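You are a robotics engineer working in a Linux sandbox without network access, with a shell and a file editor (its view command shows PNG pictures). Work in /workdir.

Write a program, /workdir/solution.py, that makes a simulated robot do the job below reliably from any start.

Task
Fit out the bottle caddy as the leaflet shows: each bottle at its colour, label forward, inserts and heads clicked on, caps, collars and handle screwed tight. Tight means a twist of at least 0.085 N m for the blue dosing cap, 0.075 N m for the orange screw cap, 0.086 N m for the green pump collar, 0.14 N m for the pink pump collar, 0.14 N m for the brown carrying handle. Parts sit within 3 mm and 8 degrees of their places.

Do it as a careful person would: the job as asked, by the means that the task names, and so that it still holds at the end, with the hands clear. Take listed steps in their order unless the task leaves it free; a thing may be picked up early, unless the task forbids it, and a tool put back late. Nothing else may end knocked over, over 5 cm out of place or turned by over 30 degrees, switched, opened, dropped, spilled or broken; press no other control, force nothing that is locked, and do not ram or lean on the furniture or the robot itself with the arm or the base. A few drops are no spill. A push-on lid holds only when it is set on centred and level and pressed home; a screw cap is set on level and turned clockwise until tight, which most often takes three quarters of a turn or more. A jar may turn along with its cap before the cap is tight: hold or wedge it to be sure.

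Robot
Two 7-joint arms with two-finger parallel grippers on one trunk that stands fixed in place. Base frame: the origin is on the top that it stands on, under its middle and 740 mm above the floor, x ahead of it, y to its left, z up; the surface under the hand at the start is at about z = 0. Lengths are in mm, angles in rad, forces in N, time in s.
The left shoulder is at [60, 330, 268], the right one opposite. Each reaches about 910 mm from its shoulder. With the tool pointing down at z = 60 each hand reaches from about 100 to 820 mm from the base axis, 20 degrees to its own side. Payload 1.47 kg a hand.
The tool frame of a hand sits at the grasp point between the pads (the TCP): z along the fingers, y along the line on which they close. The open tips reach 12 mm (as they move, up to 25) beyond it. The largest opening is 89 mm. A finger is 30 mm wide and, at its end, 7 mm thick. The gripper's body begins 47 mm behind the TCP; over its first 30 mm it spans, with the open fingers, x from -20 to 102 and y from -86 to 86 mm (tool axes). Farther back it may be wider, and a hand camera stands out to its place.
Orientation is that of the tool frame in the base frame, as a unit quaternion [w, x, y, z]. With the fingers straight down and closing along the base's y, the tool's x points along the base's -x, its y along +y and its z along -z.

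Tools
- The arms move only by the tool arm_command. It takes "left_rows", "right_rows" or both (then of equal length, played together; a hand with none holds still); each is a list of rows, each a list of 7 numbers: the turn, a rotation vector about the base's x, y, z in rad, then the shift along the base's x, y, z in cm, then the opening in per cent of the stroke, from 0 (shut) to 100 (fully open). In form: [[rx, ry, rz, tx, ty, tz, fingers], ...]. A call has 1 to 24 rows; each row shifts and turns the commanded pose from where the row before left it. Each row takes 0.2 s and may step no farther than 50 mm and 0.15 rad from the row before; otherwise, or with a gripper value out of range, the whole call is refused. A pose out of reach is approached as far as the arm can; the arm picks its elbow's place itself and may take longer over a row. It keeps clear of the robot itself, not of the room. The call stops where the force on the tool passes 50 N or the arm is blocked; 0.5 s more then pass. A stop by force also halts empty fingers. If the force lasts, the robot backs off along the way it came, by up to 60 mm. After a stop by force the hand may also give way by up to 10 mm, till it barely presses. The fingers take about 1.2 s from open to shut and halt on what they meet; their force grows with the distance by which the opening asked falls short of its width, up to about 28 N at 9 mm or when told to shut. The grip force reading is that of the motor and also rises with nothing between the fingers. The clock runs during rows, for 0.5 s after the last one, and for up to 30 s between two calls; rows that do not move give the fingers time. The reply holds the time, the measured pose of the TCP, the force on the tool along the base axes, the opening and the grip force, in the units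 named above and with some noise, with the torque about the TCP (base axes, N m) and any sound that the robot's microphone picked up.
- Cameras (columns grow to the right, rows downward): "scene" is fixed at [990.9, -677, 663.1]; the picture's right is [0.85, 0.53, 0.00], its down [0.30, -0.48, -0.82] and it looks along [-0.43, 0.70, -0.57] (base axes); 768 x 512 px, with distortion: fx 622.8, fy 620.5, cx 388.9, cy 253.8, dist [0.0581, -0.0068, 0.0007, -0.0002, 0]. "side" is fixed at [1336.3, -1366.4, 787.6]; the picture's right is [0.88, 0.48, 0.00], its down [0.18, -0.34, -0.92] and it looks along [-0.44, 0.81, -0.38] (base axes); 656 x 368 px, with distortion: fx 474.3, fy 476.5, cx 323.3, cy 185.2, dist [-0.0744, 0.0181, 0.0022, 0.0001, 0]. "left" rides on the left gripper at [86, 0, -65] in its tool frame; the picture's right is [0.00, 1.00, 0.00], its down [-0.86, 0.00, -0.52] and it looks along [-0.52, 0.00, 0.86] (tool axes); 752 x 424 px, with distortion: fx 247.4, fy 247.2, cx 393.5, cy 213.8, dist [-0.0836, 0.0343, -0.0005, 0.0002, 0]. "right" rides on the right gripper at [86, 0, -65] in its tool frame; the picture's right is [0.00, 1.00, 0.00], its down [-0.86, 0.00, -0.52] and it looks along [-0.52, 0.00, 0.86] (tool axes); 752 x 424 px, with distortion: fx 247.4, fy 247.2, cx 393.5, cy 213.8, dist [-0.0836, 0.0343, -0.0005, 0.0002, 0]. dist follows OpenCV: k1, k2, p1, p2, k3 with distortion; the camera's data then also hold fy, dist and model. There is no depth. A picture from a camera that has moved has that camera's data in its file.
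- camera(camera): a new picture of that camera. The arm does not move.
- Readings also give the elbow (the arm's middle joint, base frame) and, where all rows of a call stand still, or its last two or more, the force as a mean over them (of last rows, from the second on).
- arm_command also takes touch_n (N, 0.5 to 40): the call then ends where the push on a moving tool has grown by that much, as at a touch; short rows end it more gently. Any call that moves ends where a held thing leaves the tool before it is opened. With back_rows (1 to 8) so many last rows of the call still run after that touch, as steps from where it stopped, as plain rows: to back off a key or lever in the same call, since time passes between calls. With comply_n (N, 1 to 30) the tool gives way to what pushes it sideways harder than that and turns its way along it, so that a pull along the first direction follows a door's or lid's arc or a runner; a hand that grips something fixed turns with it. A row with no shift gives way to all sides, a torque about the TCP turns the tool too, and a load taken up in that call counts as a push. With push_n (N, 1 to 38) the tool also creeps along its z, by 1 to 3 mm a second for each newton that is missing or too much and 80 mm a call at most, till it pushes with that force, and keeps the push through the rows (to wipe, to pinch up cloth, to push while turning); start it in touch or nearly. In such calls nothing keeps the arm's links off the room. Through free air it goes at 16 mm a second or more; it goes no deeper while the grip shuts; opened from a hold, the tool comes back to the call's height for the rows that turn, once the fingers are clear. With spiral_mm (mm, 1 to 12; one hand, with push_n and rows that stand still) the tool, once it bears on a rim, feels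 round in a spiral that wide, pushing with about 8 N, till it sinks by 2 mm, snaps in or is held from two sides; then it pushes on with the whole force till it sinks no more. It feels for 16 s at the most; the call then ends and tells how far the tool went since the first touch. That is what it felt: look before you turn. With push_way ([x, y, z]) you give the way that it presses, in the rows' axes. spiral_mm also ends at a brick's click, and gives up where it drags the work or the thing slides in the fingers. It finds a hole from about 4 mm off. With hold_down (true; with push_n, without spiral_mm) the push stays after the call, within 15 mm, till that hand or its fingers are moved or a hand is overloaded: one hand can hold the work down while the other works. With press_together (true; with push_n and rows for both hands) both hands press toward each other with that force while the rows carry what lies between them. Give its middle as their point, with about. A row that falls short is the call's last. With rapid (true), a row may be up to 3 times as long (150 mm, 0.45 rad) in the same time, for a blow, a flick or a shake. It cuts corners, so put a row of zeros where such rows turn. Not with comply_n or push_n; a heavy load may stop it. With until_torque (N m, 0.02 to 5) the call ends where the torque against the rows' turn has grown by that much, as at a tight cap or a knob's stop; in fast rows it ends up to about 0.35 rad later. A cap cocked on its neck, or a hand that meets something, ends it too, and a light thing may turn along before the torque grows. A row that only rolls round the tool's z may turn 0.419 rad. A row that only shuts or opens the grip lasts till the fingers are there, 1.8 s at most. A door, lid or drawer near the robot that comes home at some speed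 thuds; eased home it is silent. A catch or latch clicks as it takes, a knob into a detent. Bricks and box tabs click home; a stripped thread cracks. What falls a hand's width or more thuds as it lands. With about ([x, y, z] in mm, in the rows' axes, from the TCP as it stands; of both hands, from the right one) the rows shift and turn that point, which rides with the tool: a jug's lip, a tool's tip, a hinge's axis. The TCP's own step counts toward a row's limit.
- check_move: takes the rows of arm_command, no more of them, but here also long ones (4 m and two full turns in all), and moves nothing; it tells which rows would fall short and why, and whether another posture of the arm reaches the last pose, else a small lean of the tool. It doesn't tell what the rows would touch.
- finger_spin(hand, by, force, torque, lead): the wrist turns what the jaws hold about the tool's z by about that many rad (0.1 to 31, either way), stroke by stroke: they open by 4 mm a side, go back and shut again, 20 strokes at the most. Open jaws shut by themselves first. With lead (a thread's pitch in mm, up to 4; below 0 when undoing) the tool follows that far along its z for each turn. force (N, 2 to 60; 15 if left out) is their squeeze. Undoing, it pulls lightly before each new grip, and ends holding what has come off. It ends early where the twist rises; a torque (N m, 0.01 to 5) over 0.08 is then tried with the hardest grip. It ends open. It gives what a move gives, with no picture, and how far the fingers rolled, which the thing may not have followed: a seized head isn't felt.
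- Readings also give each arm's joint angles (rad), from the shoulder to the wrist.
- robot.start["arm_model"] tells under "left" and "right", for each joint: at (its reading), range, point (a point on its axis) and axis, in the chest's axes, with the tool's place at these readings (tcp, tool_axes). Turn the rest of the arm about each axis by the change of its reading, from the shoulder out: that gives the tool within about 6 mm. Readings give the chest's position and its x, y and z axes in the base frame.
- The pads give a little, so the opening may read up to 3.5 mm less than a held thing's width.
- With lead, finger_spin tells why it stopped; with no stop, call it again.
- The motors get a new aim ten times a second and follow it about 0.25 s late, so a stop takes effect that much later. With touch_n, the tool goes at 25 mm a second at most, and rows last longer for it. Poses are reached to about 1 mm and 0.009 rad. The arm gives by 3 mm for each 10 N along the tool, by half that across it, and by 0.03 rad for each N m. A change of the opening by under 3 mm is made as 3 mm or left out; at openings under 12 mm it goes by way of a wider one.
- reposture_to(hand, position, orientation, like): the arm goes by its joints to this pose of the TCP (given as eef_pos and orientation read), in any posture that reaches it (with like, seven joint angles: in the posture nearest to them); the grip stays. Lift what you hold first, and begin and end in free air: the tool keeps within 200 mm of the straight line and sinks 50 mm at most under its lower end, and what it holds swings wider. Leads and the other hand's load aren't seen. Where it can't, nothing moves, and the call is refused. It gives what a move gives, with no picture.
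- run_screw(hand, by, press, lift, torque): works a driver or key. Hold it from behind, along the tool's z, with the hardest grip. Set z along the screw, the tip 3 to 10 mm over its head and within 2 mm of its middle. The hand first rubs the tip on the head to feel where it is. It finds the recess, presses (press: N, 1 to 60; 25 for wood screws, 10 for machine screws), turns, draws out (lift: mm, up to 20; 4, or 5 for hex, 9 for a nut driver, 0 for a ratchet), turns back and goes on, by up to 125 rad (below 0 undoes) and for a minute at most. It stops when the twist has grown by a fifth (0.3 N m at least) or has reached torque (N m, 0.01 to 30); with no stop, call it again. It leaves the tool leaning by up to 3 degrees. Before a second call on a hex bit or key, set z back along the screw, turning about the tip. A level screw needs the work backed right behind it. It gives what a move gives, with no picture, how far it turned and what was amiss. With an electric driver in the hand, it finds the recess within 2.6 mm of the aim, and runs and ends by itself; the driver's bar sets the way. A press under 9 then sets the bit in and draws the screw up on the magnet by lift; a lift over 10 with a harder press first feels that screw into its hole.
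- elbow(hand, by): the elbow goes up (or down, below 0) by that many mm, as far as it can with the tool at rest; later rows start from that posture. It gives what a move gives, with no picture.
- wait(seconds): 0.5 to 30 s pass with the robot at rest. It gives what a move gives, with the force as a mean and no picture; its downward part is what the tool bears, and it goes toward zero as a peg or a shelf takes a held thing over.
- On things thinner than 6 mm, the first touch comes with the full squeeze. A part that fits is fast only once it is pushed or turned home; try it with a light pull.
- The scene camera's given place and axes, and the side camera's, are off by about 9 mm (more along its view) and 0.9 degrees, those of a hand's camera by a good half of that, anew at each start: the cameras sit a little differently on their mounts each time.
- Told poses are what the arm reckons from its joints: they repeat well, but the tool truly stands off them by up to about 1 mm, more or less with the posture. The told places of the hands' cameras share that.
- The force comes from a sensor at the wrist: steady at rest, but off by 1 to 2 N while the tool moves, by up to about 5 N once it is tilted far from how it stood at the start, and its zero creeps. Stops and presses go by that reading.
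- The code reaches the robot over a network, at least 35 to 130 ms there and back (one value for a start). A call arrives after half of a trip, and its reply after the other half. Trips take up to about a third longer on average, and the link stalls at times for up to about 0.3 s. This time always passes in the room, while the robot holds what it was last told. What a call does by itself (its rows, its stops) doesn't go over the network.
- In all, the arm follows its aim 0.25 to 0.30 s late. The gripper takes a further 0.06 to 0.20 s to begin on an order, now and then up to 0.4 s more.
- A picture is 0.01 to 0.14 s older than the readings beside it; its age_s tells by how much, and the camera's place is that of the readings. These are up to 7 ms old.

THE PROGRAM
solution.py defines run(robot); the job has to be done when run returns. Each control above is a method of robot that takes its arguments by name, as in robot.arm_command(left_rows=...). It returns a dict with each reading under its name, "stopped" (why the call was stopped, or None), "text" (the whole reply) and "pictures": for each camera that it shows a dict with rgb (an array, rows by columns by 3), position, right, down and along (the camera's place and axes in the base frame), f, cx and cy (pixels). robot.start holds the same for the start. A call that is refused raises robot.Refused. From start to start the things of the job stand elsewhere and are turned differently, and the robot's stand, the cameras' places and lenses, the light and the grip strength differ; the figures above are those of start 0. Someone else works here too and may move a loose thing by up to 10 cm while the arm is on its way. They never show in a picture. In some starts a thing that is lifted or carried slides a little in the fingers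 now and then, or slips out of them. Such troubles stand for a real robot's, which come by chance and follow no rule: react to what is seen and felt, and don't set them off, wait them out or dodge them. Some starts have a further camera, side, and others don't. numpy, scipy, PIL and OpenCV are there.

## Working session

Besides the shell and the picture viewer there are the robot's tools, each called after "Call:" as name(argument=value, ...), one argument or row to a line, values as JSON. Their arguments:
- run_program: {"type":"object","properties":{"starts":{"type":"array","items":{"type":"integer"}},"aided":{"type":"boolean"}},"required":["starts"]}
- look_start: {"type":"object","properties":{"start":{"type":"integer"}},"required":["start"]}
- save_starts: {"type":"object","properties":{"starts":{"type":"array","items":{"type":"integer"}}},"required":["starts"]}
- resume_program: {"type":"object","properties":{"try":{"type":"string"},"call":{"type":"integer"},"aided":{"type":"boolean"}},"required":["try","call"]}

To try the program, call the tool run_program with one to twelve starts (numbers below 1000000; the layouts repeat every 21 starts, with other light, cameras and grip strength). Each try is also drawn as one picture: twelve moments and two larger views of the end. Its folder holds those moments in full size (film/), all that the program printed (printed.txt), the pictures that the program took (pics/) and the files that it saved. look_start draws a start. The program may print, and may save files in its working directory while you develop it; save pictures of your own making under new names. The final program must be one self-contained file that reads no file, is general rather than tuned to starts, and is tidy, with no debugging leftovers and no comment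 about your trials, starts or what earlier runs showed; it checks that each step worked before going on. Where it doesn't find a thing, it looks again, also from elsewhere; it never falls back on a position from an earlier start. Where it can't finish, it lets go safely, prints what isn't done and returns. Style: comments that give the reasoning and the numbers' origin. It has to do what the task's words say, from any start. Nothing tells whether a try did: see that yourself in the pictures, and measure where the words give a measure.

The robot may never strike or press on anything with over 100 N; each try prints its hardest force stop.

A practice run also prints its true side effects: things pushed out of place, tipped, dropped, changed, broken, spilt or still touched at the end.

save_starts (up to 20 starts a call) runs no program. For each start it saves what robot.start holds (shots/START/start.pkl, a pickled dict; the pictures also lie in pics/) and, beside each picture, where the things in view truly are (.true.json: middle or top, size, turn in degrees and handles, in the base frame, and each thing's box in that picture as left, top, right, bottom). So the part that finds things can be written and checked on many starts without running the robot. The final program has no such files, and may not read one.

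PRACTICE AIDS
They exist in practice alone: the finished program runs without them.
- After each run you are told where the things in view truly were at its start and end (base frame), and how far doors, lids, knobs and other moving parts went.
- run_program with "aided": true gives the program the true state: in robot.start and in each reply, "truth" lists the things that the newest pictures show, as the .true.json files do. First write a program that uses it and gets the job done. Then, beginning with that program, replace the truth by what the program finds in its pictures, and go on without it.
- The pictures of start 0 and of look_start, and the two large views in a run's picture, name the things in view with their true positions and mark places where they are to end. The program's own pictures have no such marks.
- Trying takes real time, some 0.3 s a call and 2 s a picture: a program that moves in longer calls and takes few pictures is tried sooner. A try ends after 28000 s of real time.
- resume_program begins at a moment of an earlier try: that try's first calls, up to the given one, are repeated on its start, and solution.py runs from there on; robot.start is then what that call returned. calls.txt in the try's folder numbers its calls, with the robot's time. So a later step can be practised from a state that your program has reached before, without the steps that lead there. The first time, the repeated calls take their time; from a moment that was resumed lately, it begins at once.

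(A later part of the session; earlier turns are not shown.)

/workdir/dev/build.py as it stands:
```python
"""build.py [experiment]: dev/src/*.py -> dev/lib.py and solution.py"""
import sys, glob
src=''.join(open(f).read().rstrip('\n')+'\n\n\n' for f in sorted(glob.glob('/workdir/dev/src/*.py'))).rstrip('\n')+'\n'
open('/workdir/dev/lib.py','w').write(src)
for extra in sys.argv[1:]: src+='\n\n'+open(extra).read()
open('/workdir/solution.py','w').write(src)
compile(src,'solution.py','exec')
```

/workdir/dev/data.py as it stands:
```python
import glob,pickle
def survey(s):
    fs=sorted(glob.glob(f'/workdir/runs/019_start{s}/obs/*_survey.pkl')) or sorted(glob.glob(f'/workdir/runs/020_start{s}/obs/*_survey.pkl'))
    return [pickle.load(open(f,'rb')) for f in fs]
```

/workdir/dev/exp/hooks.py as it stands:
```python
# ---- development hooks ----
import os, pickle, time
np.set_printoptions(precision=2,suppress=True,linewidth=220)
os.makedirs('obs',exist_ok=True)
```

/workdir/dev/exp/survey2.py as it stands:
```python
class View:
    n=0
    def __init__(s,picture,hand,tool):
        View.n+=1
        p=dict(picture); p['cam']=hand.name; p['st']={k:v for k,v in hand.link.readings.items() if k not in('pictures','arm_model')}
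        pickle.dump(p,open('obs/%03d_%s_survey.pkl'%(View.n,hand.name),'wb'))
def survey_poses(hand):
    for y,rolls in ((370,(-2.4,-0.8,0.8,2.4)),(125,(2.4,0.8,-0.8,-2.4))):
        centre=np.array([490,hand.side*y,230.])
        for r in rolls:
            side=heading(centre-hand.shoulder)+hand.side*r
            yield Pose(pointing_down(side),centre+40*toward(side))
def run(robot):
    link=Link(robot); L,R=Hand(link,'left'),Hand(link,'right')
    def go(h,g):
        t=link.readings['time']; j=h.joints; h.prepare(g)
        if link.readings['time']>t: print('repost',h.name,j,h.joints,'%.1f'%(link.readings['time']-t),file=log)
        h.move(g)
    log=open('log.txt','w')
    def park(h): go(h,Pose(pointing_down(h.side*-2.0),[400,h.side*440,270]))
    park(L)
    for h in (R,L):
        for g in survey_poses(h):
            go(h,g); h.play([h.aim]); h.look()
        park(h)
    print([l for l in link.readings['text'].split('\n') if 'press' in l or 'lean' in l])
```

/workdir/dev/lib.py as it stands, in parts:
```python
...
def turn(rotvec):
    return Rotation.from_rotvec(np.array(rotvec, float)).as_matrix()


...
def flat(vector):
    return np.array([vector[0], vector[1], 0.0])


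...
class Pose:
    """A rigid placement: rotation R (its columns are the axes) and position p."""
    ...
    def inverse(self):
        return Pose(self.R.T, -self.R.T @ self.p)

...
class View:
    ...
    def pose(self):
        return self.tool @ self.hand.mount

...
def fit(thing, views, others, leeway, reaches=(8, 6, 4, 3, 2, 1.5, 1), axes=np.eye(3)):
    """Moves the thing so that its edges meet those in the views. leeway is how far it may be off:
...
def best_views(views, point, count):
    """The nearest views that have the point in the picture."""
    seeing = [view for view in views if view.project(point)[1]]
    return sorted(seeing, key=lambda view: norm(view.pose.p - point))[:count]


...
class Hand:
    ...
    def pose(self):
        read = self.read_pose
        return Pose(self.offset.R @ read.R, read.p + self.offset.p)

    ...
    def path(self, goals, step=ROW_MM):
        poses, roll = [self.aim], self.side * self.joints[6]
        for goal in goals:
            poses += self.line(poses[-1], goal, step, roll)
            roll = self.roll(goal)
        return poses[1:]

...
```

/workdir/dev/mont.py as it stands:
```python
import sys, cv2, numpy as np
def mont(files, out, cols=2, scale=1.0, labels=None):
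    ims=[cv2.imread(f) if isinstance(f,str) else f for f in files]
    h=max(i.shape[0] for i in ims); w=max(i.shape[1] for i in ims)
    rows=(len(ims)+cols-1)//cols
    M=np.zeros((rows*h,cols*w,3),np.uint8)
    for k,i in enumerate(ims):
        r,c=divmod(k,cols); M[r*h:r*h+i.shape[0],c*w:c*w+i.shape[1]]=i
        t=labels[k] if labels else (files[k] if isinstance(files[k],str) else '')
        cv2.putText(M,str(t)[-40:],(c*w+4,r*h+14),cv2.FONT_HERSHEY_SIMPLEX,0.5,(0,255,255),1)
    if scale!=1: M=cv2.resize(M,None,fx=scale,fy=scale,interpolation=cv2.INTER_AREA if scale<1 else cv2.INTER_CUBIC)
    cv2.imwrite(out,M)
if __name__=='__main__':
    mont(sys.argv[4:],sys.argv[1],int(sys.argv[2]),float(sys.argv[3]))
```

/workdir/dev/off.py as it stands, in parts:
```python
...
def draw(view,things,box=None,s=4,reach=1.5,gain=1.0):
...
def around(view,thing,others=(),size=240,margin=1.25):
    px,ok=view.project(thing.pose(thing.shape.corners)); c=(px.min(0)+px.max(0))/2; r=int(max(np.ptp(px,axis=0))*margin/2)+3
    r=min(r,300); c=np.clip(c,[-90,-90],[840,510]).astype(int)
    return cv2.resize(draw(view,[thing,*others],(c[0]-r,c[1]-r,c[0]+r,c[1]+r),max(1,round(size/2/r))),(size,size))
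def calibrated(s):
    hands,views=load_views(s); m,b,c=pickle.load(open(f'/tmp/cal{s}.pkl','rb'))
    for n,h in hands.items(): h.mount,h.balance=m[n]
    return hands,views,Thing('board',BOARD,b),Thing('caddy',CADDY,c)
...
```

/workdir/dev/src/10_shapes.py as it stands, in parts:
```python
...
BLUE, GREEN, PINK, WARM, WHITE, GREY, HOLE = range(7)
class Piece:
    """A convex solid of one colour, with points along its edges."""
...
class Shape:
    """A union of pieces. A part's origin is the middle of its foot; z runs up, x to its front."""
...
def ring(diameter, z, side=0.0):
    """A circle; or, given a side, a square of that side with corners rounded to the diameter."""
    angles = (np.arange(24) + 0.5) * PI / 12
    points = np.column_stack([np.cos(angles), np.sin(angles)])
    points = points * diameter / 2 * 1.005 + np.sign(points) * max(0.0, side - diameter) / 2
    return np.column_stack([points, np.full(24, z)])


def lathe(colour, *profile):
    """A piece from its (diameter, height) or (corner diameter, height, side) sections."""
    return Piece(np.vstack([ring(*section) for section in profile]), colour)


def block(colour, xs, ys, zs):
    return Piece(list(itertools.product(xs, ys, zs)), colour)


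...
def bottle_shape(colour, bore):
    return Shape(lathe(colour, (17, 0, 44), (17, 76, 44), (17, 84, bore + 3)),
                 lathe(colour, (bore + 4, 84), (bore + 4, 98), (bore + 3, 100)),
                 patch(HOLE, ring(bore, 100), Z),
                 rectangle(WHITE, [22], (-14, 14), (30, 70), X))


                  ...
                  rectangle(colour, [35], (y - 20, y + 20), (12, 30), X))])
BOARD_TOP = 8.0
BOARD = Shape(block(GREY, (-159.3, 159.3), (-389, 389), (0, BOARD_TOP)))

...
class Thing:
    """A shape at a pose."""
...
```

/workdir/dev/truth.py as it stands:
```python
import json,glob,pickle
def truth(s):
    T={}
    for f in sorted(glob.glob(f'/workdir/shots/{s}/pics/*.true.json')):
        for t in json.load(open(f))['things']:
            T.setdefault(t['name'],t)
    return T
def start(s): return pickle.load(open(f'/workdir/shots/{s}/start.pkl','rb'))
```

Call:
run_program(
  starts=[11,12,13,14,15,16,17,18,19,20],
)

```text
start 11: the program ran to its end; ended at 75 s after 55 calls; force stops 0; side effects: none; picture: runs/020_start11/film.png
truly, at the start (base frame, mm): wooden bottle caddy middle [425.0, -70.0, 33.0], turned 90.0 degrees; blue bottle middle [385.0, -378.0, 58.0], turned -159.0 degrees; green bottle middle [509.0, -243.0, 58.0], turned 160.0 degrees; orange bottle middle [474.0, -391.0, 58.0], turned 78.0 degrees; pink bottle middle [424.0, -264.0, 58.0], turned -86.0 degrees; thin spray pump middle [400.0, 145.0, 71.0], turned 90.0 degrees; thick foam pump middle [449.0, 314.0, 20.0], turned -17.0 degrees; pale blue pour spout middle [629.0, -404.0, 19.0], turned 179.0 degrees; blue dosing cap middle [561.0, -395.0, 24.0], turned 71.0 degrees; pale orange dropper plug middle [505.0, -15.0, 17.0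], turned 84.0 degrees; orange screw cap middle [542.0, -149.0, 22.0], turned 7.0 degrees; green pump collar middle [589.0, 76.0, 17.0], turned -34.0 degrees; green spray head middle [613.0, 241.0, 17.0], turned 150.0 degrees; pink pump collar middle [468.0, 174.0, 17.0], turned 9.0 degrees; pink foam head middle [523.0, 272.0, 17.0], turned 62.0 degrees; brown carrying handle middle [575.0, 25.0, 84.0], turned 90.0 degrees
truly, at the end (base frame, mm): wooden bottle caddy middle [425.0, -70.0, 33.0], turned 90.0 degrees; blue bottle middle [385.0, -378.0, 58.0], turned -159.0 degrees; green bottle middle [509.0, -243.0, 58.0], turned 160.0 degrees; orange bottle middle [474.0, -391.0, 58.0], turned 78.0 degrees; pink bottle middle [424.0, -264.0, 58.0], turned -86.0 degrees; thin spray pump middle [400.0, 145.0, 71.0], turned 90.0 degrees; thick foam pump middle [449.0, 314.0, 20.0], turned -17.0 degrees; pale blue pour spout middle [629.0, -404.0, 19.0], turned 179.0 degrees; blue dosing cap middle [561.0, -395.0, 24.0], turned 71.0 degrees; pale orange dropper plug middle [505.0, -15.0, 17.0], turned 84.0 degrees; orange screw cap middle [542.0, -149.0, 22.0], turned 7.0 degrees; green pump collar middle [589.0, 76.0, 17.0], turned -34.0 degrees; green spray head middle [613.0, 241.0, 17.0], turned 150.0 degrees; pink pump collar middle [468.0, 174.0, 17.0], turned 9.0 degrees; pink foam head middle [523.0, 272.0, 17.0], turned 62.0 degrees; brown carrying handle middle [575.0, 25.0, 84.0], turned 90.0 degrees
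[]

start 12: the program ran to its end; ended at 75 s after 53 calls; force stops 0; side effects: none; picture: runs/020_start12/film.png
truly, at the start (base frame, mm): wooden bottle caddy middle [421.0, -63.0, 33.0], turned 92.0 degrees; blue bottle middle [490.0, -437.0, 58.0], turned 135.0 degrees; green bottle middle [502.0, -276.0, 58.0], turned 92.0 degrees; orange bottle middle [504.0, -361.0, 58.0], turned 92.0 degrees; pink bottle middle [402.0, -262.0, 58.0], turned 60.0 degrees; thin spray pump middle [390.0, 151.0, 71.0], turned 92.0 degrees; thick foam pump middle [472.0, 225.0, 20.0], turned 87.0 degrees; pale blue pour spout middle [660.0, 4.0, 15.0], turned -105.0 degrees; blue dosing cap middle [594.0, -345.0, 24.0], turned 92.0 degrees; pale orange dropper plug middle [516.0, -35.0, 17.0], turned 11.0 degrees; orange screw cap middle [537.0, -138.0, 22.0], turned -154.0 degrees; green pump collar middle [554.0, 138.0, 17.0], turned 155.0 degrees; green spray head middle [635.0, 283.0, 17.0], turned 54.0 degrees; pink pump collar middle [495.0, 154.0, 17.0], turned 92.0 degrees; pink foam head middle [466.0, 348.0, 12.0], turned -175.0 degrees; brown carrying handle middle [522.0, 15.0, 22.0], turned -156.0 degrees
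truly, at the end (base frame, mm): wooden bottle caddy middle [421.0, -63.0, 33.0], turned 92.0 degrees; blue bottle middle [490.0, -437.0, 58.0], turned 135.0 degrees; green bottle middle [502.0, -276.0, 58.0], turned 92.0 degrees; orange bottle middle [504.0, -361.0, 58.0], turned 92.0 degrees; pink bottle middle [402.0, -262.0, 58.0], turned 60.0 degrees; thin spray pump middle [390.0, 151.0, 71.0], turned 92.0 degrees; thick foam pump middle [472.0, 225.0, 20.0], turned 87.0 degrees; pale blue pour spout middle [660.0, 4.0, 15.0], turned -105.0 degrees; blue dosing cap middle [594.0, -345.0, 24.0], turned 92.0 degrees; pale orange dropper plug middle [516.0, -35.0, 17.0], turned 11.0 degrees; orange screw cap middle [537.0, -138.0, 22.0], turned -154.0 degrees; green pump collar middle [554.0, 138.0, 17.0], turned 155.0 degrees; green spray head middle [635.0, 283.0, 17.0], turned 54.0 degrees; pink pump collar middle [495.0, 154.0, 17.0], turned 92.0 degrees; pink foam head middle [466.0, 348.0, 12.0], turned -175.0 degrees; brown carrying handle middle [522.0, 15.0, 22.0], turned -156.0 degrees
[]

start 13: the program ran to its end; ended at 70 s after 54 calls; force stops 0; side effects: none; picture: runs/020_start13/film.png
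truly, at the start (base frame, mm): wooden bottle caddy middle [425.0, 30.0, 33.0], turned 90.0 degrees; blue bottle middle [405.0, -315.0, 58.0], turned 105.0 degrees; green bottle middle [467.0, -175.0, 58.0], turned -65.0 degrees; orange bottle middle [555.0, -419.0, 22.0], turned -149.0 degrees; pink bottle middle [384.0, -186.0, 58.0], turned -41.0 degrees; thin spray pump middle [400.0, 245.0, 71.0], turned 90.0 degrees; thick foam pump middle [628.0, 387.0, 22.0], turned 116.0 degrees; pale blue pour spout middle [662.0, -58.0, 14.0], turned -44.0 degrees; blue dosing cap middle [600.0, -272.0, 24.0], turned 78.0 degrees; pale orange dropper plug middle [546.0, 66.0, 17.0], turned 83.0 degrees; orange screw cap middle [575.0, -120.0, 22.0], turned -112.0 degrees; green pump collar middle [571.0, 225.0, 17.0], turned 23.0 degrees; green spray head middle [549.0, 390.0, 17.0], turned -107.0 degrees; pink pump collar middle [464.0, 268.0, 17.0], turned 5.0 degrees; pink foam head middle [528.0, 296.0, 17.0], turned -111.0 degrees; brown carrying handle middle [616.0, 105.0, 18.0], turned -76.0 degrees
truly, at the end (base frame, mm): wooden bottle caddy middle [425.0, 30.0, 33.0], turned 90.0 degrees; blue bottle middle [405.0, -315.0, 58.0], turned 105.0 degrees; green bottle middle [467.0, -175.0, 58.0], turned -65.0 degrees; orange bottle middle [555.0, -419.0, 22.0], turned -149.0 degrees; pink bottle middle [384.0, -186.0, 58.0], turned -41.0 degrees; thin spray pump middle [400.0, 245.0, 71.0], turned 90.0 degrees; thick foam pump middle [628.0, 387.0, 22.0], turned 116.0 degrees; pale blue pour spout middle [662.0, -58.0, 14.0], turned -44.0 degrees; blue dosing cap middle [600.0, -272.0, 24.0], turned 78.0 degrees; pale orange dropper plug middle [546.0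, 66.0, 17.0], turned 83.0 degrees; orange screw cap middle [575.0, -120.0, 22.0], turned -112.0 degrees; green pump collar middle [571.0, 225.0, 17.0], turned 23.0 degrees; green spray head middle [549.0, 390.0, 17.0], turned -107.0 degrees; pink pump collar middle [464.0, 268.0, 17.0], turned 5.0 degrees; pink foam head middle [528.0, 296.0, 17.0], turned -111.0 degrees; brown carrying handle middle [616.0, 105.0, 18.0], turned -76.0 degrees
[]

start 14: the program ran to its end; ended at 74 s after 53 calls; force stops 0; side effects: none; picture: runs/020_start14/film.png
truly, at the start (base frame, mm): wooden bottle caddy middle [425.0, -70.0, 33.0], turned 90.0 degrees; blue bottle middle [340.0, -408.0, 58.0], turned -81.0 degrees; green bottle middle [510.0, -266.0, 58.0], turned 148.0 degrees; orange bottle middle [476.0, -370.0, 58.0], turned -42.0 degrees; pink bottle middle [400.0, -285.0, 58.0], turned 90.0 degrees; thin spray pump middle [400.0, 145.0, 71.0], turned 90.0 degrees; thick foam pump middle [498.0, 244.0, 20.0], turned 6.0 degrees; pale blue pour spout middle [659.0, -195.0, 15.0], turned -100.0 degrees; blue dosing cap middle [590.0, -357.0, 24.0], turned 90.0 degrees; pale orange dropper plug middle [535.0, -152.0, 17.0], turned -114.0 degrees; orange screw cap middle [590.0, -212.0, 22.0], turned 90.0 degrees; green pump collar middle [658.0, 159.0, 14.0], turned -69.0 degrees; green spray head middle [611.0, 235.0, 17.0], turned 178.0 degrees; pink pump collar middle [479.0, 131.0, 17.0], turned 51.0 degrees; pink foam head middle [505.0, 323.0, 17.0], turned 5.0 degrees; brown carrying handle middle [529.0, 2.0, 22.0], turned 126.0 degrees
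truly, at the end (base frame, mm): wooden bottle caddy middle [425.0, -70.0, 33.0], turned 90.0 degrees; blue bottle middle [340.0, -408.0, 58.0], turned -81.0 degrees; green bottle middle [510.0, -266.0, 58.0], turned 148.0 degrees; orange bottle middle [476.0, -370.0, 58.0], turned -42.0 degrees; pink bottle middle [400.0, -285.0, 58.0], turned 90.0 degrees; thin spray pump middle [400.0, 145.0, 71.0], turned 90.0 degrees; thick foam pump middle [498.0, 244.0, 20.0], turned 6.0 degrees; pale blue pour spout middle [659.0, -195.0, 15.0], turned -100.0 degrees; blue dosing cap middle [590.0, -357.0, 24.0], turned 90.0 degrees; pale orange dropper plug middle [535.0, -152.0, 17.0], turned -114.0 degrees; orange screw cap middle [590.0, -212.0, 22.0], turned 90.0 degrees; green pump collar middle [658.0, 159.0, 14.0], turned -69.0 degrees; green spray head middle [611.0, 235.0, 17.0], turned 178.0 degrees; pink pump collar middle [479.0, 131.0, 17.0], turned 51.0 degrees; pink foam head middle [505.0, 323.0, 17.0], turned 5.0 degrees; brown carrying handle middle [529.0, 2.0, 22.0], turned 126.0 degrees
[]

start 15: the program ran to its end; ended at 69 s after 54 calls; force stops 0; side effects: none; picture: runs/020_start15/film.png
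truly, at the start (base frame, mm): wooden bottle caddy middle [438.0, 13.0, 33.0], turned 79.0 degrees; blue bottle middle [332.0, -414.0, 22.0], turned -25.0 degrees; green bottle middle [500.0, -185.0, 58.0], turned 90.0 degrees; orange bottle middle [458.0, -340.0, 58.0], turned -1.0 degrees; pink bottle middle [400.0, -185.0, 58.0], turned 90.0 degrees; thin spray pump middle [400.0, 245.0, 71.0], turned 90.0 degrees; thick foam pump middle [430.0, 316.0, 26.0], turned -46.0 degrees; pale blue pour spout middle [658.0, -1.0, 15.0], turned 110.0 degrees; blue dosing cap middle [609.0, -313.0, 24.0], turned -19.0 degrees; pale orange dropper plug middle [564.0, 72.0, 17.0], turned 90.0 degrees; orange screw cap middle [551.0, -112.0, 22.0], turned 12.0 degrees; green pump collar middle [637.0, 250.0, 17.0], turned 167.0 degrees; green spray head middle [537.0, 341.0, 17.0], turned 85.0 degrees; pink pump collar middle [511.0, 262.0, 17.0], turned -110.0 degrees; pink foam head middle [485.0, 327.0, 17.0], turned 8.0 degrees; brown carrying handle middle [639.0, 93.0, 19.0], turned 5.0 degrees
truly, at the end (base frame, mm): wooden bottle caddy middle [438.0, 13.0, 33.0], turned 79.0 degrees; blue bottle middle [332.0, -414.0, 22.0], turned -25.0 degrees; green bottle middle [500.0, -185.0, 58.0], turned 90.0 degrees; orange bottle middle [458.0, -340.0, 58.0], turned -1.0 degrees; pink bottle middle [400.0, -185.0, 58.0], turned 90.0 degrees; thin spray pump middle [400.0, 245.0, 71.0], turned 90.0 degrees; thick foam pump middle [430.0, 316.0, 26.0], turned -46.0 degrees; pale blue pour spout middle [658.0, -1.0, 15.0], turned 110.0 degrees; blue dosing cap middle [609.0, -313.0, 24.0], turned -19.0 degrees; pale orange dropper plug middle [564.0, 72.0, 17.0],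 turned 90.0 degrees; orange screw cap middle [551.0, -112.0, 22.0], turned 12.0 degrees; green pump collar middle [637.0, 250.0, 17.0], turned 167.0 degrees; green spray head middle [537.0, 341.0, 17.0], turned 85.0 degrees; pink pump collar middle [511.0, 262.0, 17.0], turned -110.0 degrees; pink foam head middle [485.0, 327.0, 17.0], turned 8.0 degrees; brown carrying handle middle [639.0, 93.0, 19.0], turned 5.0 degrees
[]

start 16: the program ran to its end; ended at 78 s after 55 calls; force stops 0; side effects: none; picture: runs/020_start16/film.png
truly, at the start (base frame, mm): wooden bottle caddy middle [423.0, -62.0, 33.0], turned 92.0 degrees; blue bottle middle [358.0, -412.0, 58.0], turned -51.0 degrees; green bottle middle [504.0, -275.0, 58.0], turned 92.0 degrees; orange bottle middle [469.0, -351.0, 58.0], turned -171.0 degrees; pink bottle middle [404.0, -278.0, 58.0], turned 92.0 degrees; thin spray pump middle [392.0, 152.0, 71.0], turned 92.0 degrees; thick foam pump middle [448.0, 220.0, 20.0], turned -173.0 degrees; pale blue pour spout middle [646.0, -118.0, 19.0], turned 135.0 degrees; blue dosing cap middle [577.0, -355.0, 24.0], turned 85.0 degrees; pale orange dropper plug middle [577.0, -86.0, 17.0], turned 16.0 degrees; orange screw cap middle [536.0, -149.0, 22.0], turned -97.0 degrees; green pump collar middle [624.0, 111.0, 17.0], turned -154.0 degrees; green spray head middle [593.0, 293.0, 17.0], turned 24.0 degrees; pink pump collar middle [497.0, 155.0, 17.0], turned 92.0 degrees; pink foam head middle [500.0, 259.0, 17.0], turned -131.0 degrees; brown carrying handle middle [552.0, 12.0, 22.0], turned 52.0 degrees
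truly, at the end (base frame, mm): wooden bottle caddy middle [423.0, -62.0, 33.0], turned 92.0 degrees; blue bottle middle [358.0, -412.0, 58.0], turned -51.0 degrees; green bottle middle [504.0, -275.0, 58.0], turned 92.0 degrees; orange bottle middle [469.0, -351.0, 58.0], turned -171.0 degrees; pink bottle middle [404.0, -278.0, 58.0], turned 92.0 degrees; thin spray pump middle [392.0, 152.0, 71.0], turned 92.0 degrees; thick foam pump middle [448.0, 220.0, 20.0], turned -173.0 degrees; pale blue pour spout middle [646.0, -118.0, 19.0], turned 135.0 degrees; blue dosing cap middle [577.0, -355.0, 24.0], turned 85.0 degrees; pale orange dropper plug middle [577.0, -86.0, 17.0], turned 16.0 degrees; orange screw cap middle [536.0, -149.0, 22.0], turned -97.0 degrees; green pump collar middle [624.0, 111.0, 17.0], turned -154.0 degrees; green spray head middle [593.0, 293.0, 17.0], turned 24.0 degrees; pink pump collar middle [497.0, 155.0, 17.0], turned 92.0 degrees; pink foam head middle [500.0, 259.0, 17.0], turned -131.0 degrees; brown carrying handle middle [552.0, 12.0, 22.0], turned 52.0 degrees
[]

start 17: the program ran to its end; ended at 73 s after 54 calls; force stops 0; side effects: none; picture: runs/020_start17/film.png
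truly, at the start (base frame, mm): wooden bottle caddy middle [425.0, 30.0, 33.0], turned 90.0 degrees; blue bottle middle [415.0, -415.0, 22.0], turned -26.0 degrees; green bottle middle [509.0, -160.0, 58.0], turned 4.0 degrees; orange bottle middle [479.0, -271.0, 58.0], turned 148.0 degrees; pink bottle middle [412.0, -167.0, 58.0], turned 0.0 degrees; thin spray pump middle [400.0, 245.0, 71.0], turned 90.0 degrees; thick foam pump middle [633.0, 374.0, 21.0], turned -106.0 degrees; pale blue pour spout middle [661.0, -291.0, 14.0], turned 152.0 degrees; blue dosing cap middle [554.0, -264.0, 24.0], turned -152.0 degrees; pale orange dropper plug middle [500.0, -24.0, 17.0], turned -134.0 degrees; orange screw cap middle [579.0, -23.0, 22.0], turned 137.0 degrees; green pump collar middle [623.0, 237.0, 17.0], turned 150.0 degrees; green spray head middle [595.0, 446.0, 7.0], turned 177.0 degrees; pink pump collar middle [538.0, 263.0, 17.0], turned -60.0 degrees; pink foam head middle [487.0, 352.0, 17.0], turned -62.0 degrees; brown carrying handle middle [631.0, 116.0, 18.0], turned -34.0 degrees
truly, at the end (base frame, mm): wooden bottle caddy middle [425.0, 30.0, 33.0], turned 90.0 degrees; blue bottle middle [415.0, -415.0, 22.0], turned -26.0 degrees; green bottle middle [509.0, -160.0, 58.0], turned 4.0 degrees; orange bottle middle [479.0, -271.0, 58.0], turned 148.0 degrees; pink bottle middle [412.0, -167.0, 58.0], turned 0.0 degrees; thin spray pump middle [400.0, 245.0, 71.0], turned 90.0 degrees; thick foam pump middle [633.0, 374.0, 21.0], turned -106.0 degrees; pale blue pour spout middle [661.0, -291.0, 14.0], turned 152.0 degrees; blue dosing cap middle [554.0, -264.0, 24.0], turned -152.0 degrees; pale orange dropper plug middle [500.0,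 -24.0, 17.0], turned -134.0 degrees; orange screw cap middle [579.0, -23.0, 22.0], turned 137.0 degrees; green pump collar middle [623.0, 237.0, 17.0], turned 150.0 degrees; green spray head middle [595.0, 446.0, 7.0], turned 177.0 degrees; pink pump collar middle [538.0, 263.0, 17.0], turned -60.0 degrees; pink foam head middle [487.0, 352.0, 17.0], turned -62.0 degrees; brown carrying handle middle [631.0, 116.0, 18.0], turned -34.0 degrees
[]

start 18: the program crashed; ended at 0 s after 0 calls; force stops 0; side effects: none; picture: runs/020_start18/film.png
truly, at the start (base frame, mm): wooden bottle caddy middle [389.0, 7.0, 33.0], turned 81.0 degrees; blue bottle middle [462.0, -336.0, 58.0], turned -15.0 degrees; green bottle middle [519.0, -139.0, 58.0], turned 41.0 degrees; orange bottle middle [478.0, -254.0, 58.0], turned 113.0 degrees; pink bottle middle [352.0, -200.0, 58.0], turned -172.0 degrees; thin spray pump middle [400.0, 245.0, 71.0], turned 90.0 degrees; thick foam pump middle [563.0, 429.0, 21.0], turned 34.0 degrees; pale blue pour spout middle [658.0, -173.0, 15.0], turned 86.0 degrees; blue dosing cap middle [607.0, -275.0, 24.0], turned 141.0 degrees; pale orange dropper plug middle [507.0, 84.0, 17.0], turned 26.0 degrees; orange screw cap middle [536.0, -43.0, 22.0], turned -34.0 degrees; green pump collar middle [601.0, 212.0, 17.0], turned -108.0 degrees; green spray head middle [637.0, 301.0, 17.0], turned 85.0 degrees; pink pump collar middle [511.0, 152.0, 17.0], turned -168.0 degrees; pink foam head middle [511.0, 325.0, 17.0], turned 90.0 degrees; brown carrying handle middle [631.0, 129.0, 18.0], turned -127.0 degrees
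truly, at the end (base frame, mm): wooden bottle caddy middle [389.0, 7.0, 33.0], turned 81.0 degrees; blue bottle middle [462.0, -336.0, 58.0], turned -15.0 degrees; green bottle middle [519.0, -139.0, 58.0], turned 41.0 degrees; orange bottle middle [478.0, -254.0, 58.0], turned 113.0 degrees; pink bottle middle [352.0, -200.0, 58.0], turned -172.0 degrees; thin spray pump middle [400.0, 245.0, 71.0], turned 90.0 degrees; thick foam pump middle [563.0, 429.0, 21.0], turned 34.0 degrees; pale blue pour spout middle [658.0, -173.0, 15.0], turned 86.0 degrees; blue dosing cap middle [607.0, -275.0, 24.0], turned 141.0 degrees; pale orange dropper plug middle [507.0, 84.0, 17.0], turned 26.0 degrees; orange screw cap middle [536.0, -43.0, 22.0], turned -34.0 degrees; green pump collar middle [601.0, 212.0, 17.0], turned -108.0 degrees; green spray head middle [637.0, 301.0, 17.0], turned 85.0 degrees; pink pump collar middle [511.0, 152.0, 17.0], turned -168.0 degrees; pink foam head middle [511.0, 325.0, 17.0], turned 90.0 degrees; brown carrying handle middle [631.0, 129.0, 18.0], turned -127.0 degrees
Traceback (most recent call last):
  File "solution.py", line 990, in run
    park(L)
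    ~~~~^^^
  File "solution.py", line 989, in park
    def park(h): go(h,Pose(pointing_down(h.side*-2.0),[400,h.side*440,270]))
                 ~~^^^^^^^^^^^^^^^^^^^^^^^^^^^^^^^^^^^^^^^^^^^^^^^^^^^^^^^^^
  File "solution.py", line 985, in go
    t=link.readings['time']; j=h.joints; h.prepare(g)
                                         ~~~~~~~~~^^^
  File "solution.py", line 930, in prepare
    raise Trouble(f"the {self.name} arm has no safe posture for that move")
<run_path>.Trouble: the left arm has no safe posture for that move

start 19: the program ran to its end; ended at 71 s after 53 calls; force stops 0; side effects: none; picture: runs/020_start19/film.png
truly, at the start (base frame, mm): wooden bottle caddy middle [425.0, -70.0, 33.0], turned 90.0 degrees; blue bottle middle [275.0, -433.0, 22.0], turned -92.0 degrees; green bottle middle [464.0, -286.0, 58.0], turned -167.0 degrees; orange bottle middle [506.0, -442.0, 58.0], turned -56.0 degrees; pink bottle middle [355.0, -273.0, 58.0], turned 78.0 degrees; thin spray pump middle [400.0, 145.0, 71.0], turned 90.0 degrees; thick foam pump middle [440.0, 304.0, 20.0], turned 71.0 degrees; pale blue pour spout middle [643.0, -128.0, 19.0], turned -138.0 degrees; blue dosing cap middle [538.0, -341.0, 24.0], turned -17.0 degrees; pale orange dropper plug middle [522.0, -198.0, 17.0], turned 16.0 degrees; orange screw cap middle [588.0, -198.0, 22.0], turned 33.0 degrees; green pump collar middle [572.0, 167.0, 17.0], turned -136.0 degrees; green spray head middle [579.0, 311.0, 17.0], turned 30.0 degrees; pink pump collar middle [481.0, 164.0, 17.0], turned -37.0 degrees; pink foam head middle [508.0, 248.0, 17.0], turned -68.0 degrees; brown carrying handle middle [608.0, 46.0, 18.0], turned 78.0 degrees
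truly, at the end (base frame, mm): wooden bottle caddy middle [425.0, -70.0, 33.0], turned 90.0 degrees; blue bottle middle [275.0, -433.0, 22.0], turned -92.0 degrees; green bottle middle [464.0, -286.0, 58.0], turned -167.0 degrees; orange bottle middle [506.0, -442.0, 58.0], turned -56.0 degrees; pink bottle middle [355.0, -273.0, 58.0], turned 78.0 degrees; thin spray pump middle [400.0, 145.0, 71.0], turned 90.0 degrees; thick foam pump middle [440.0, 304.0, 20.0], turned 71.0 degrees; pale blue pour spout middle [643.0, -128.0, 19.0], turned -138.0 degrees; blue dosing cap middle [538.0, -341.0, 24.0], turned -17.0 degrees; pale orange dropper plug middle [522.0, -198.0, 17.0], turned 16.0 degrees; orange screw cap middle [588.0, -198.0, 22.0], turned 33.0 degrees; green pump collar middle [572.0, 167.0, 17.0], turned -136.0 degrees; green spray head middle [579.0, 311.0, 17.0], turned 30.0 degrees; pink pump collar middle [481.0, 164.0, 17.0], turned -37.0 degrees; pink foam head middle [508.0, 248.0, 17.0], turned -68.0 degrees; brown carrying handle middle [608.0, 46.0, 18.0], turned 78.0 degrees
[]

start 20: the program ran to its end; ended at 73 s after 54 calls; force stops 0; side effects: none; picture: runs/020_start20/film.png
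truly, at the start (base frame, mm): wooden bottle caddy middle [425.0, 30.0, 33.0], turned 90.0 degrees; blue bottle middle [276.0, -315.0, 22.0], turned 137.0 degrees; green bottle middle [468.0, -162.0, 58.0], turned -177.0 degrees; orange bottle middle [448.0, -280.0, 58.0], turned 160.0 degrees; pink bottle middle [384.0, -173.0, 58.0], turned -67.0 degrees; thin spray pump middle [400.0, 245.0, 71.0], turned 90.0 degrees; thick foam pump middle [447.0, 277.0, 22.0], turned 146.0 degrees; pale blue pour spout middle [658.0, 33.0, 15.0], turned 80.0 degrees; blue dosing cap middle [590.0, -221.0, 24.0], turned 161.0 degrees; pale orange dropper plug middle [544.0, -54.0, 17.0], turned -10.0 degrees; orange screw cap middle [590.0, -112.0, 22.0], turned 90.0 degrees; green pump collar middle [603.0, 272.0, 17.0], turned 130.0 degrees; green spray head middle [610.0, 370.0, 17.0], turned -121.0 degrees; pink pump collar middle [532.0, 200.0, 17.0], turned -152.0 degrees; pink foam head middle [558.0, 368.0, 17.0], turned 89.0 degrees; brown carrying handle middle [605.0, 90.0, 18.0], turned 1.0 degrees
truly, at the end (base frame, mm): wooden bottle caddy middle [425.0, 30.0, 33.0], turned 90.0 degrees; blue bottle middle [276.0, -315.0, 22.0], turned 137.0 degrees; green bottle middle [468.0, -162.0, 58.0], turned -177.0 degrees; orange bottle middle [448.0, -280.0, 58.0], turned 160.0 degrees; pink bottle middle [384.0, -173.0, 58.0], turned -67.0 degrees; thin spray pump middle [400.0, 245.0, 71.0], turned 90.0 degrees; thick foam pump middle [447.0, 277.0, 22.0], turned 146.0 degrees; pale blue pour spout middle [658.0, 33.0, 15.0], turned 80.0 degrees; blue dosing cap middle [590.0, -221.0, 24.0], turned 161.0 degrees; pale orange dropper plug middle [544.0, -54.0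, 17.0], turned -10.0 degrees; orange screw cap middle [590.0, -112.0, 22.0], turned 90.0 degrees; green pump collar middle [603.0, 272.0, 17.0], turned 130.0 degrees; green spray head middle [610.0, 370.0, 17.0], turned -121.0 degrees; pink pump collar middle [532.0, 200.0, 17.0], turned -152.0 degrees; pink foam head middle [558.0, 368.0, 17.0], turned 89.0 degrees; brown carrying handle middle [605.0, 90.0, 18.0], turned 1.0 degrees
[]
```

```bash
cd /workdir; python - <<'E'
import sys; sys.path.insert(0,'/workdir/dev')
from off import *
from truth import start
A={h:[] for h in('left','right')}
for s in range(40):
    st=start(s)
    for h in A: A[h].append(np.r_[st[h+'_eef_pos'],st[h+'_joint angles']])
for h in A: a=np.array(A[h]); print(h,a.min(0),a.max(0),a[18],sep='\n')
print(start(18)['arm_model']['left']['range'])
E
```

```text
left
[307.4   99.3  256.6   -0.97  -0.87  -2.09   1.97  -0.58   1.19  -2.9 ]
[476.5  645.6  366.2    1.43   0.75   0.74   2.33   0.64   1.61   2.8 ]
[430.7  339.7  287.1   -0.92  -0.52   0.73   2.22   0.35   1.34   2.8 ]
right
[ 332.9  -330.4   216.2     0.28   -0.85   -1.46    1.74   -0.86    1.23   -2.67]
[549.9  -60.8  362.9    1.85   0.1    0.26   2.29   0.01   1.6   -2.4 ]
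[382.8  -81.4  320.6    0.8   -0.25  -0.12   2.03  -0.03   1.36  -2.46]
[[-3.05433, 3.05433], [-2.02458, 2.05949], [-3.05433, 3.05433], [-0.05236, 3.15905], [-3.05433, 3.05433], [-1.65806, 3.10669], [-3.05433, 3.05433]]
```

```bash
cd /workdir
python - <<'E'
p='/workdir/dev/src/10_shapes.py'; s=open(p).read()
s=s.replace("lathe(colour, (17, 0, 44), (17, 76, 44), (17, 84, bore + 3))","lathe(colour, (20, 0, 44), (20, 77, 44), (20, 84, bore + 3))")
s=s.replace('''BOARD_TOP = 8.0
''','''# The pumps' stand: a plate with a narrow and a wide tube, and where a pump in each has its foot.
STAND_SEATS = {GREEN: (0, -45, 8), PINK: (0, 45, 8)}
STAND = Shape(block(GREY, (-28, 28), (-70, 70), (0, 4)),
              *[Piece(np.vstack([ring(width, 4), ring(width, 96)]) + flat(STAND_SEATS[colour]), GREY)
                for colour, width in ((GREEN, 21), (PINK, 33))])
# The leaflet is an A3 sheet that leans back at 60 degrees; its origin is the middle of its foot.
LEAFLET = Shape(Piece([(x - 148.5 * up, y, 257 * up + 1) for x in (-2, 0) for y in (-210, 210) for up in (0, 1)], WHITE))
BOARD_TOP = 8.0
''')
open(p,'w').write(s)
E
python dev/build.py dev/exp/hooks.py dev/exp/survey2.py; (python /tmp/t2.py 11 12 13 14 15 > /tmp/o1 2>&1 & python /tmp/t2.py 16 17 19 20 > /tmp/o2 2>&1; wait); cat /tmp/o1 /tmp/o2 | cut -c1-84
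cat > /tmp/t8.py <<'E'
import sys; sys.path.insert(0,'/workdir/dev')
from off import *
hands,views,board,caddy=calibrated(11)
st=Thing('stand',STAND,board.pose@Pose(None,[-90,260,8])); fit(st,views,[caddy],[3,3,.01,1e-4,1e-4,.05]); print(board.pose.inverse()(st.pose.p))
lf=Thing('leaflet',LEAFLET,Pose(turn(Z*np.radians(-5)),[254,25,0])); print(fit(lf,views,[caddy],[20,20,.01,1e-4,1e-4,.1],(20,15,10,6,4,3)),lf.pose.p)
ims=[around(v,st,size=440,margin=1.05) for v in best_views(views,st.middle,6)[1:5]]
a=np.hstack(ims); b=np.hstack([cv2.resize(draw(views[k],[lf,caddy],s=2),(880,496)) for k in (12,4)])
cv2.imwrite('/workdir/view/a.png',np.vstack([a,b]))
E
python /tmp/t8.py
```

```text
11 board [ 0.31 -1.04] 0.55 caddy 0.55 0.63 [-0.21  1.43] [ 0.79 -0.57] 0.1 t0.5 [-3
12 board [-0.59 -1.26] 0.65 caddy 0.54 0.61 [2.52 0.68] [-0.48 -0.32] -0.4 t0.5 [ 2.
13 board [-0.15  0.89] 0.59 caddy 0.58 0.64 [ 2.39 -2.52] [-0.61 -0.52] 0.2 t0.6 [-0
14 board [0.16 0.06] 0.59 caddy 0.58 0.65 [ 3.21 -1.6 ] [0.21 0.4 ] 0.1 t0.5 [ 4.2  
15 board [-0.04 -2.26] 0.64 caddy 0.58 0.51 [-0.13 -3.04] [-0.13 -0.04] 0.2 t0.5 [ 3
16 board [ 1.1  -2.95] 0.57 caddy 0.61 0.69 [0.27 2.02] [-0.73  0.02] -0.5 t0.5 [ 3.
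17 board [-0.04 -1.55] 0.64 caddy 0.52 0.58 [-1.37 -1.67] [-0.37  0.33] -0.0 t0.5 [-
19 board [ 0.25 -0.51] 0.59 caddy 0.65 0.59 [3.05 2.13] [0.05 0.13] 0.1 t0.6 [ 3.8 -
20 board [-0.33 -2.25] 0.71 caddy 0.53 0.49 [ 2.22 -1.88] [-0.78  0.12] -0.0 t0.6 [ 
[-89.86 257.18   8.  ]
0.32901754859215815 [272.25  23.4    0.  ]
```

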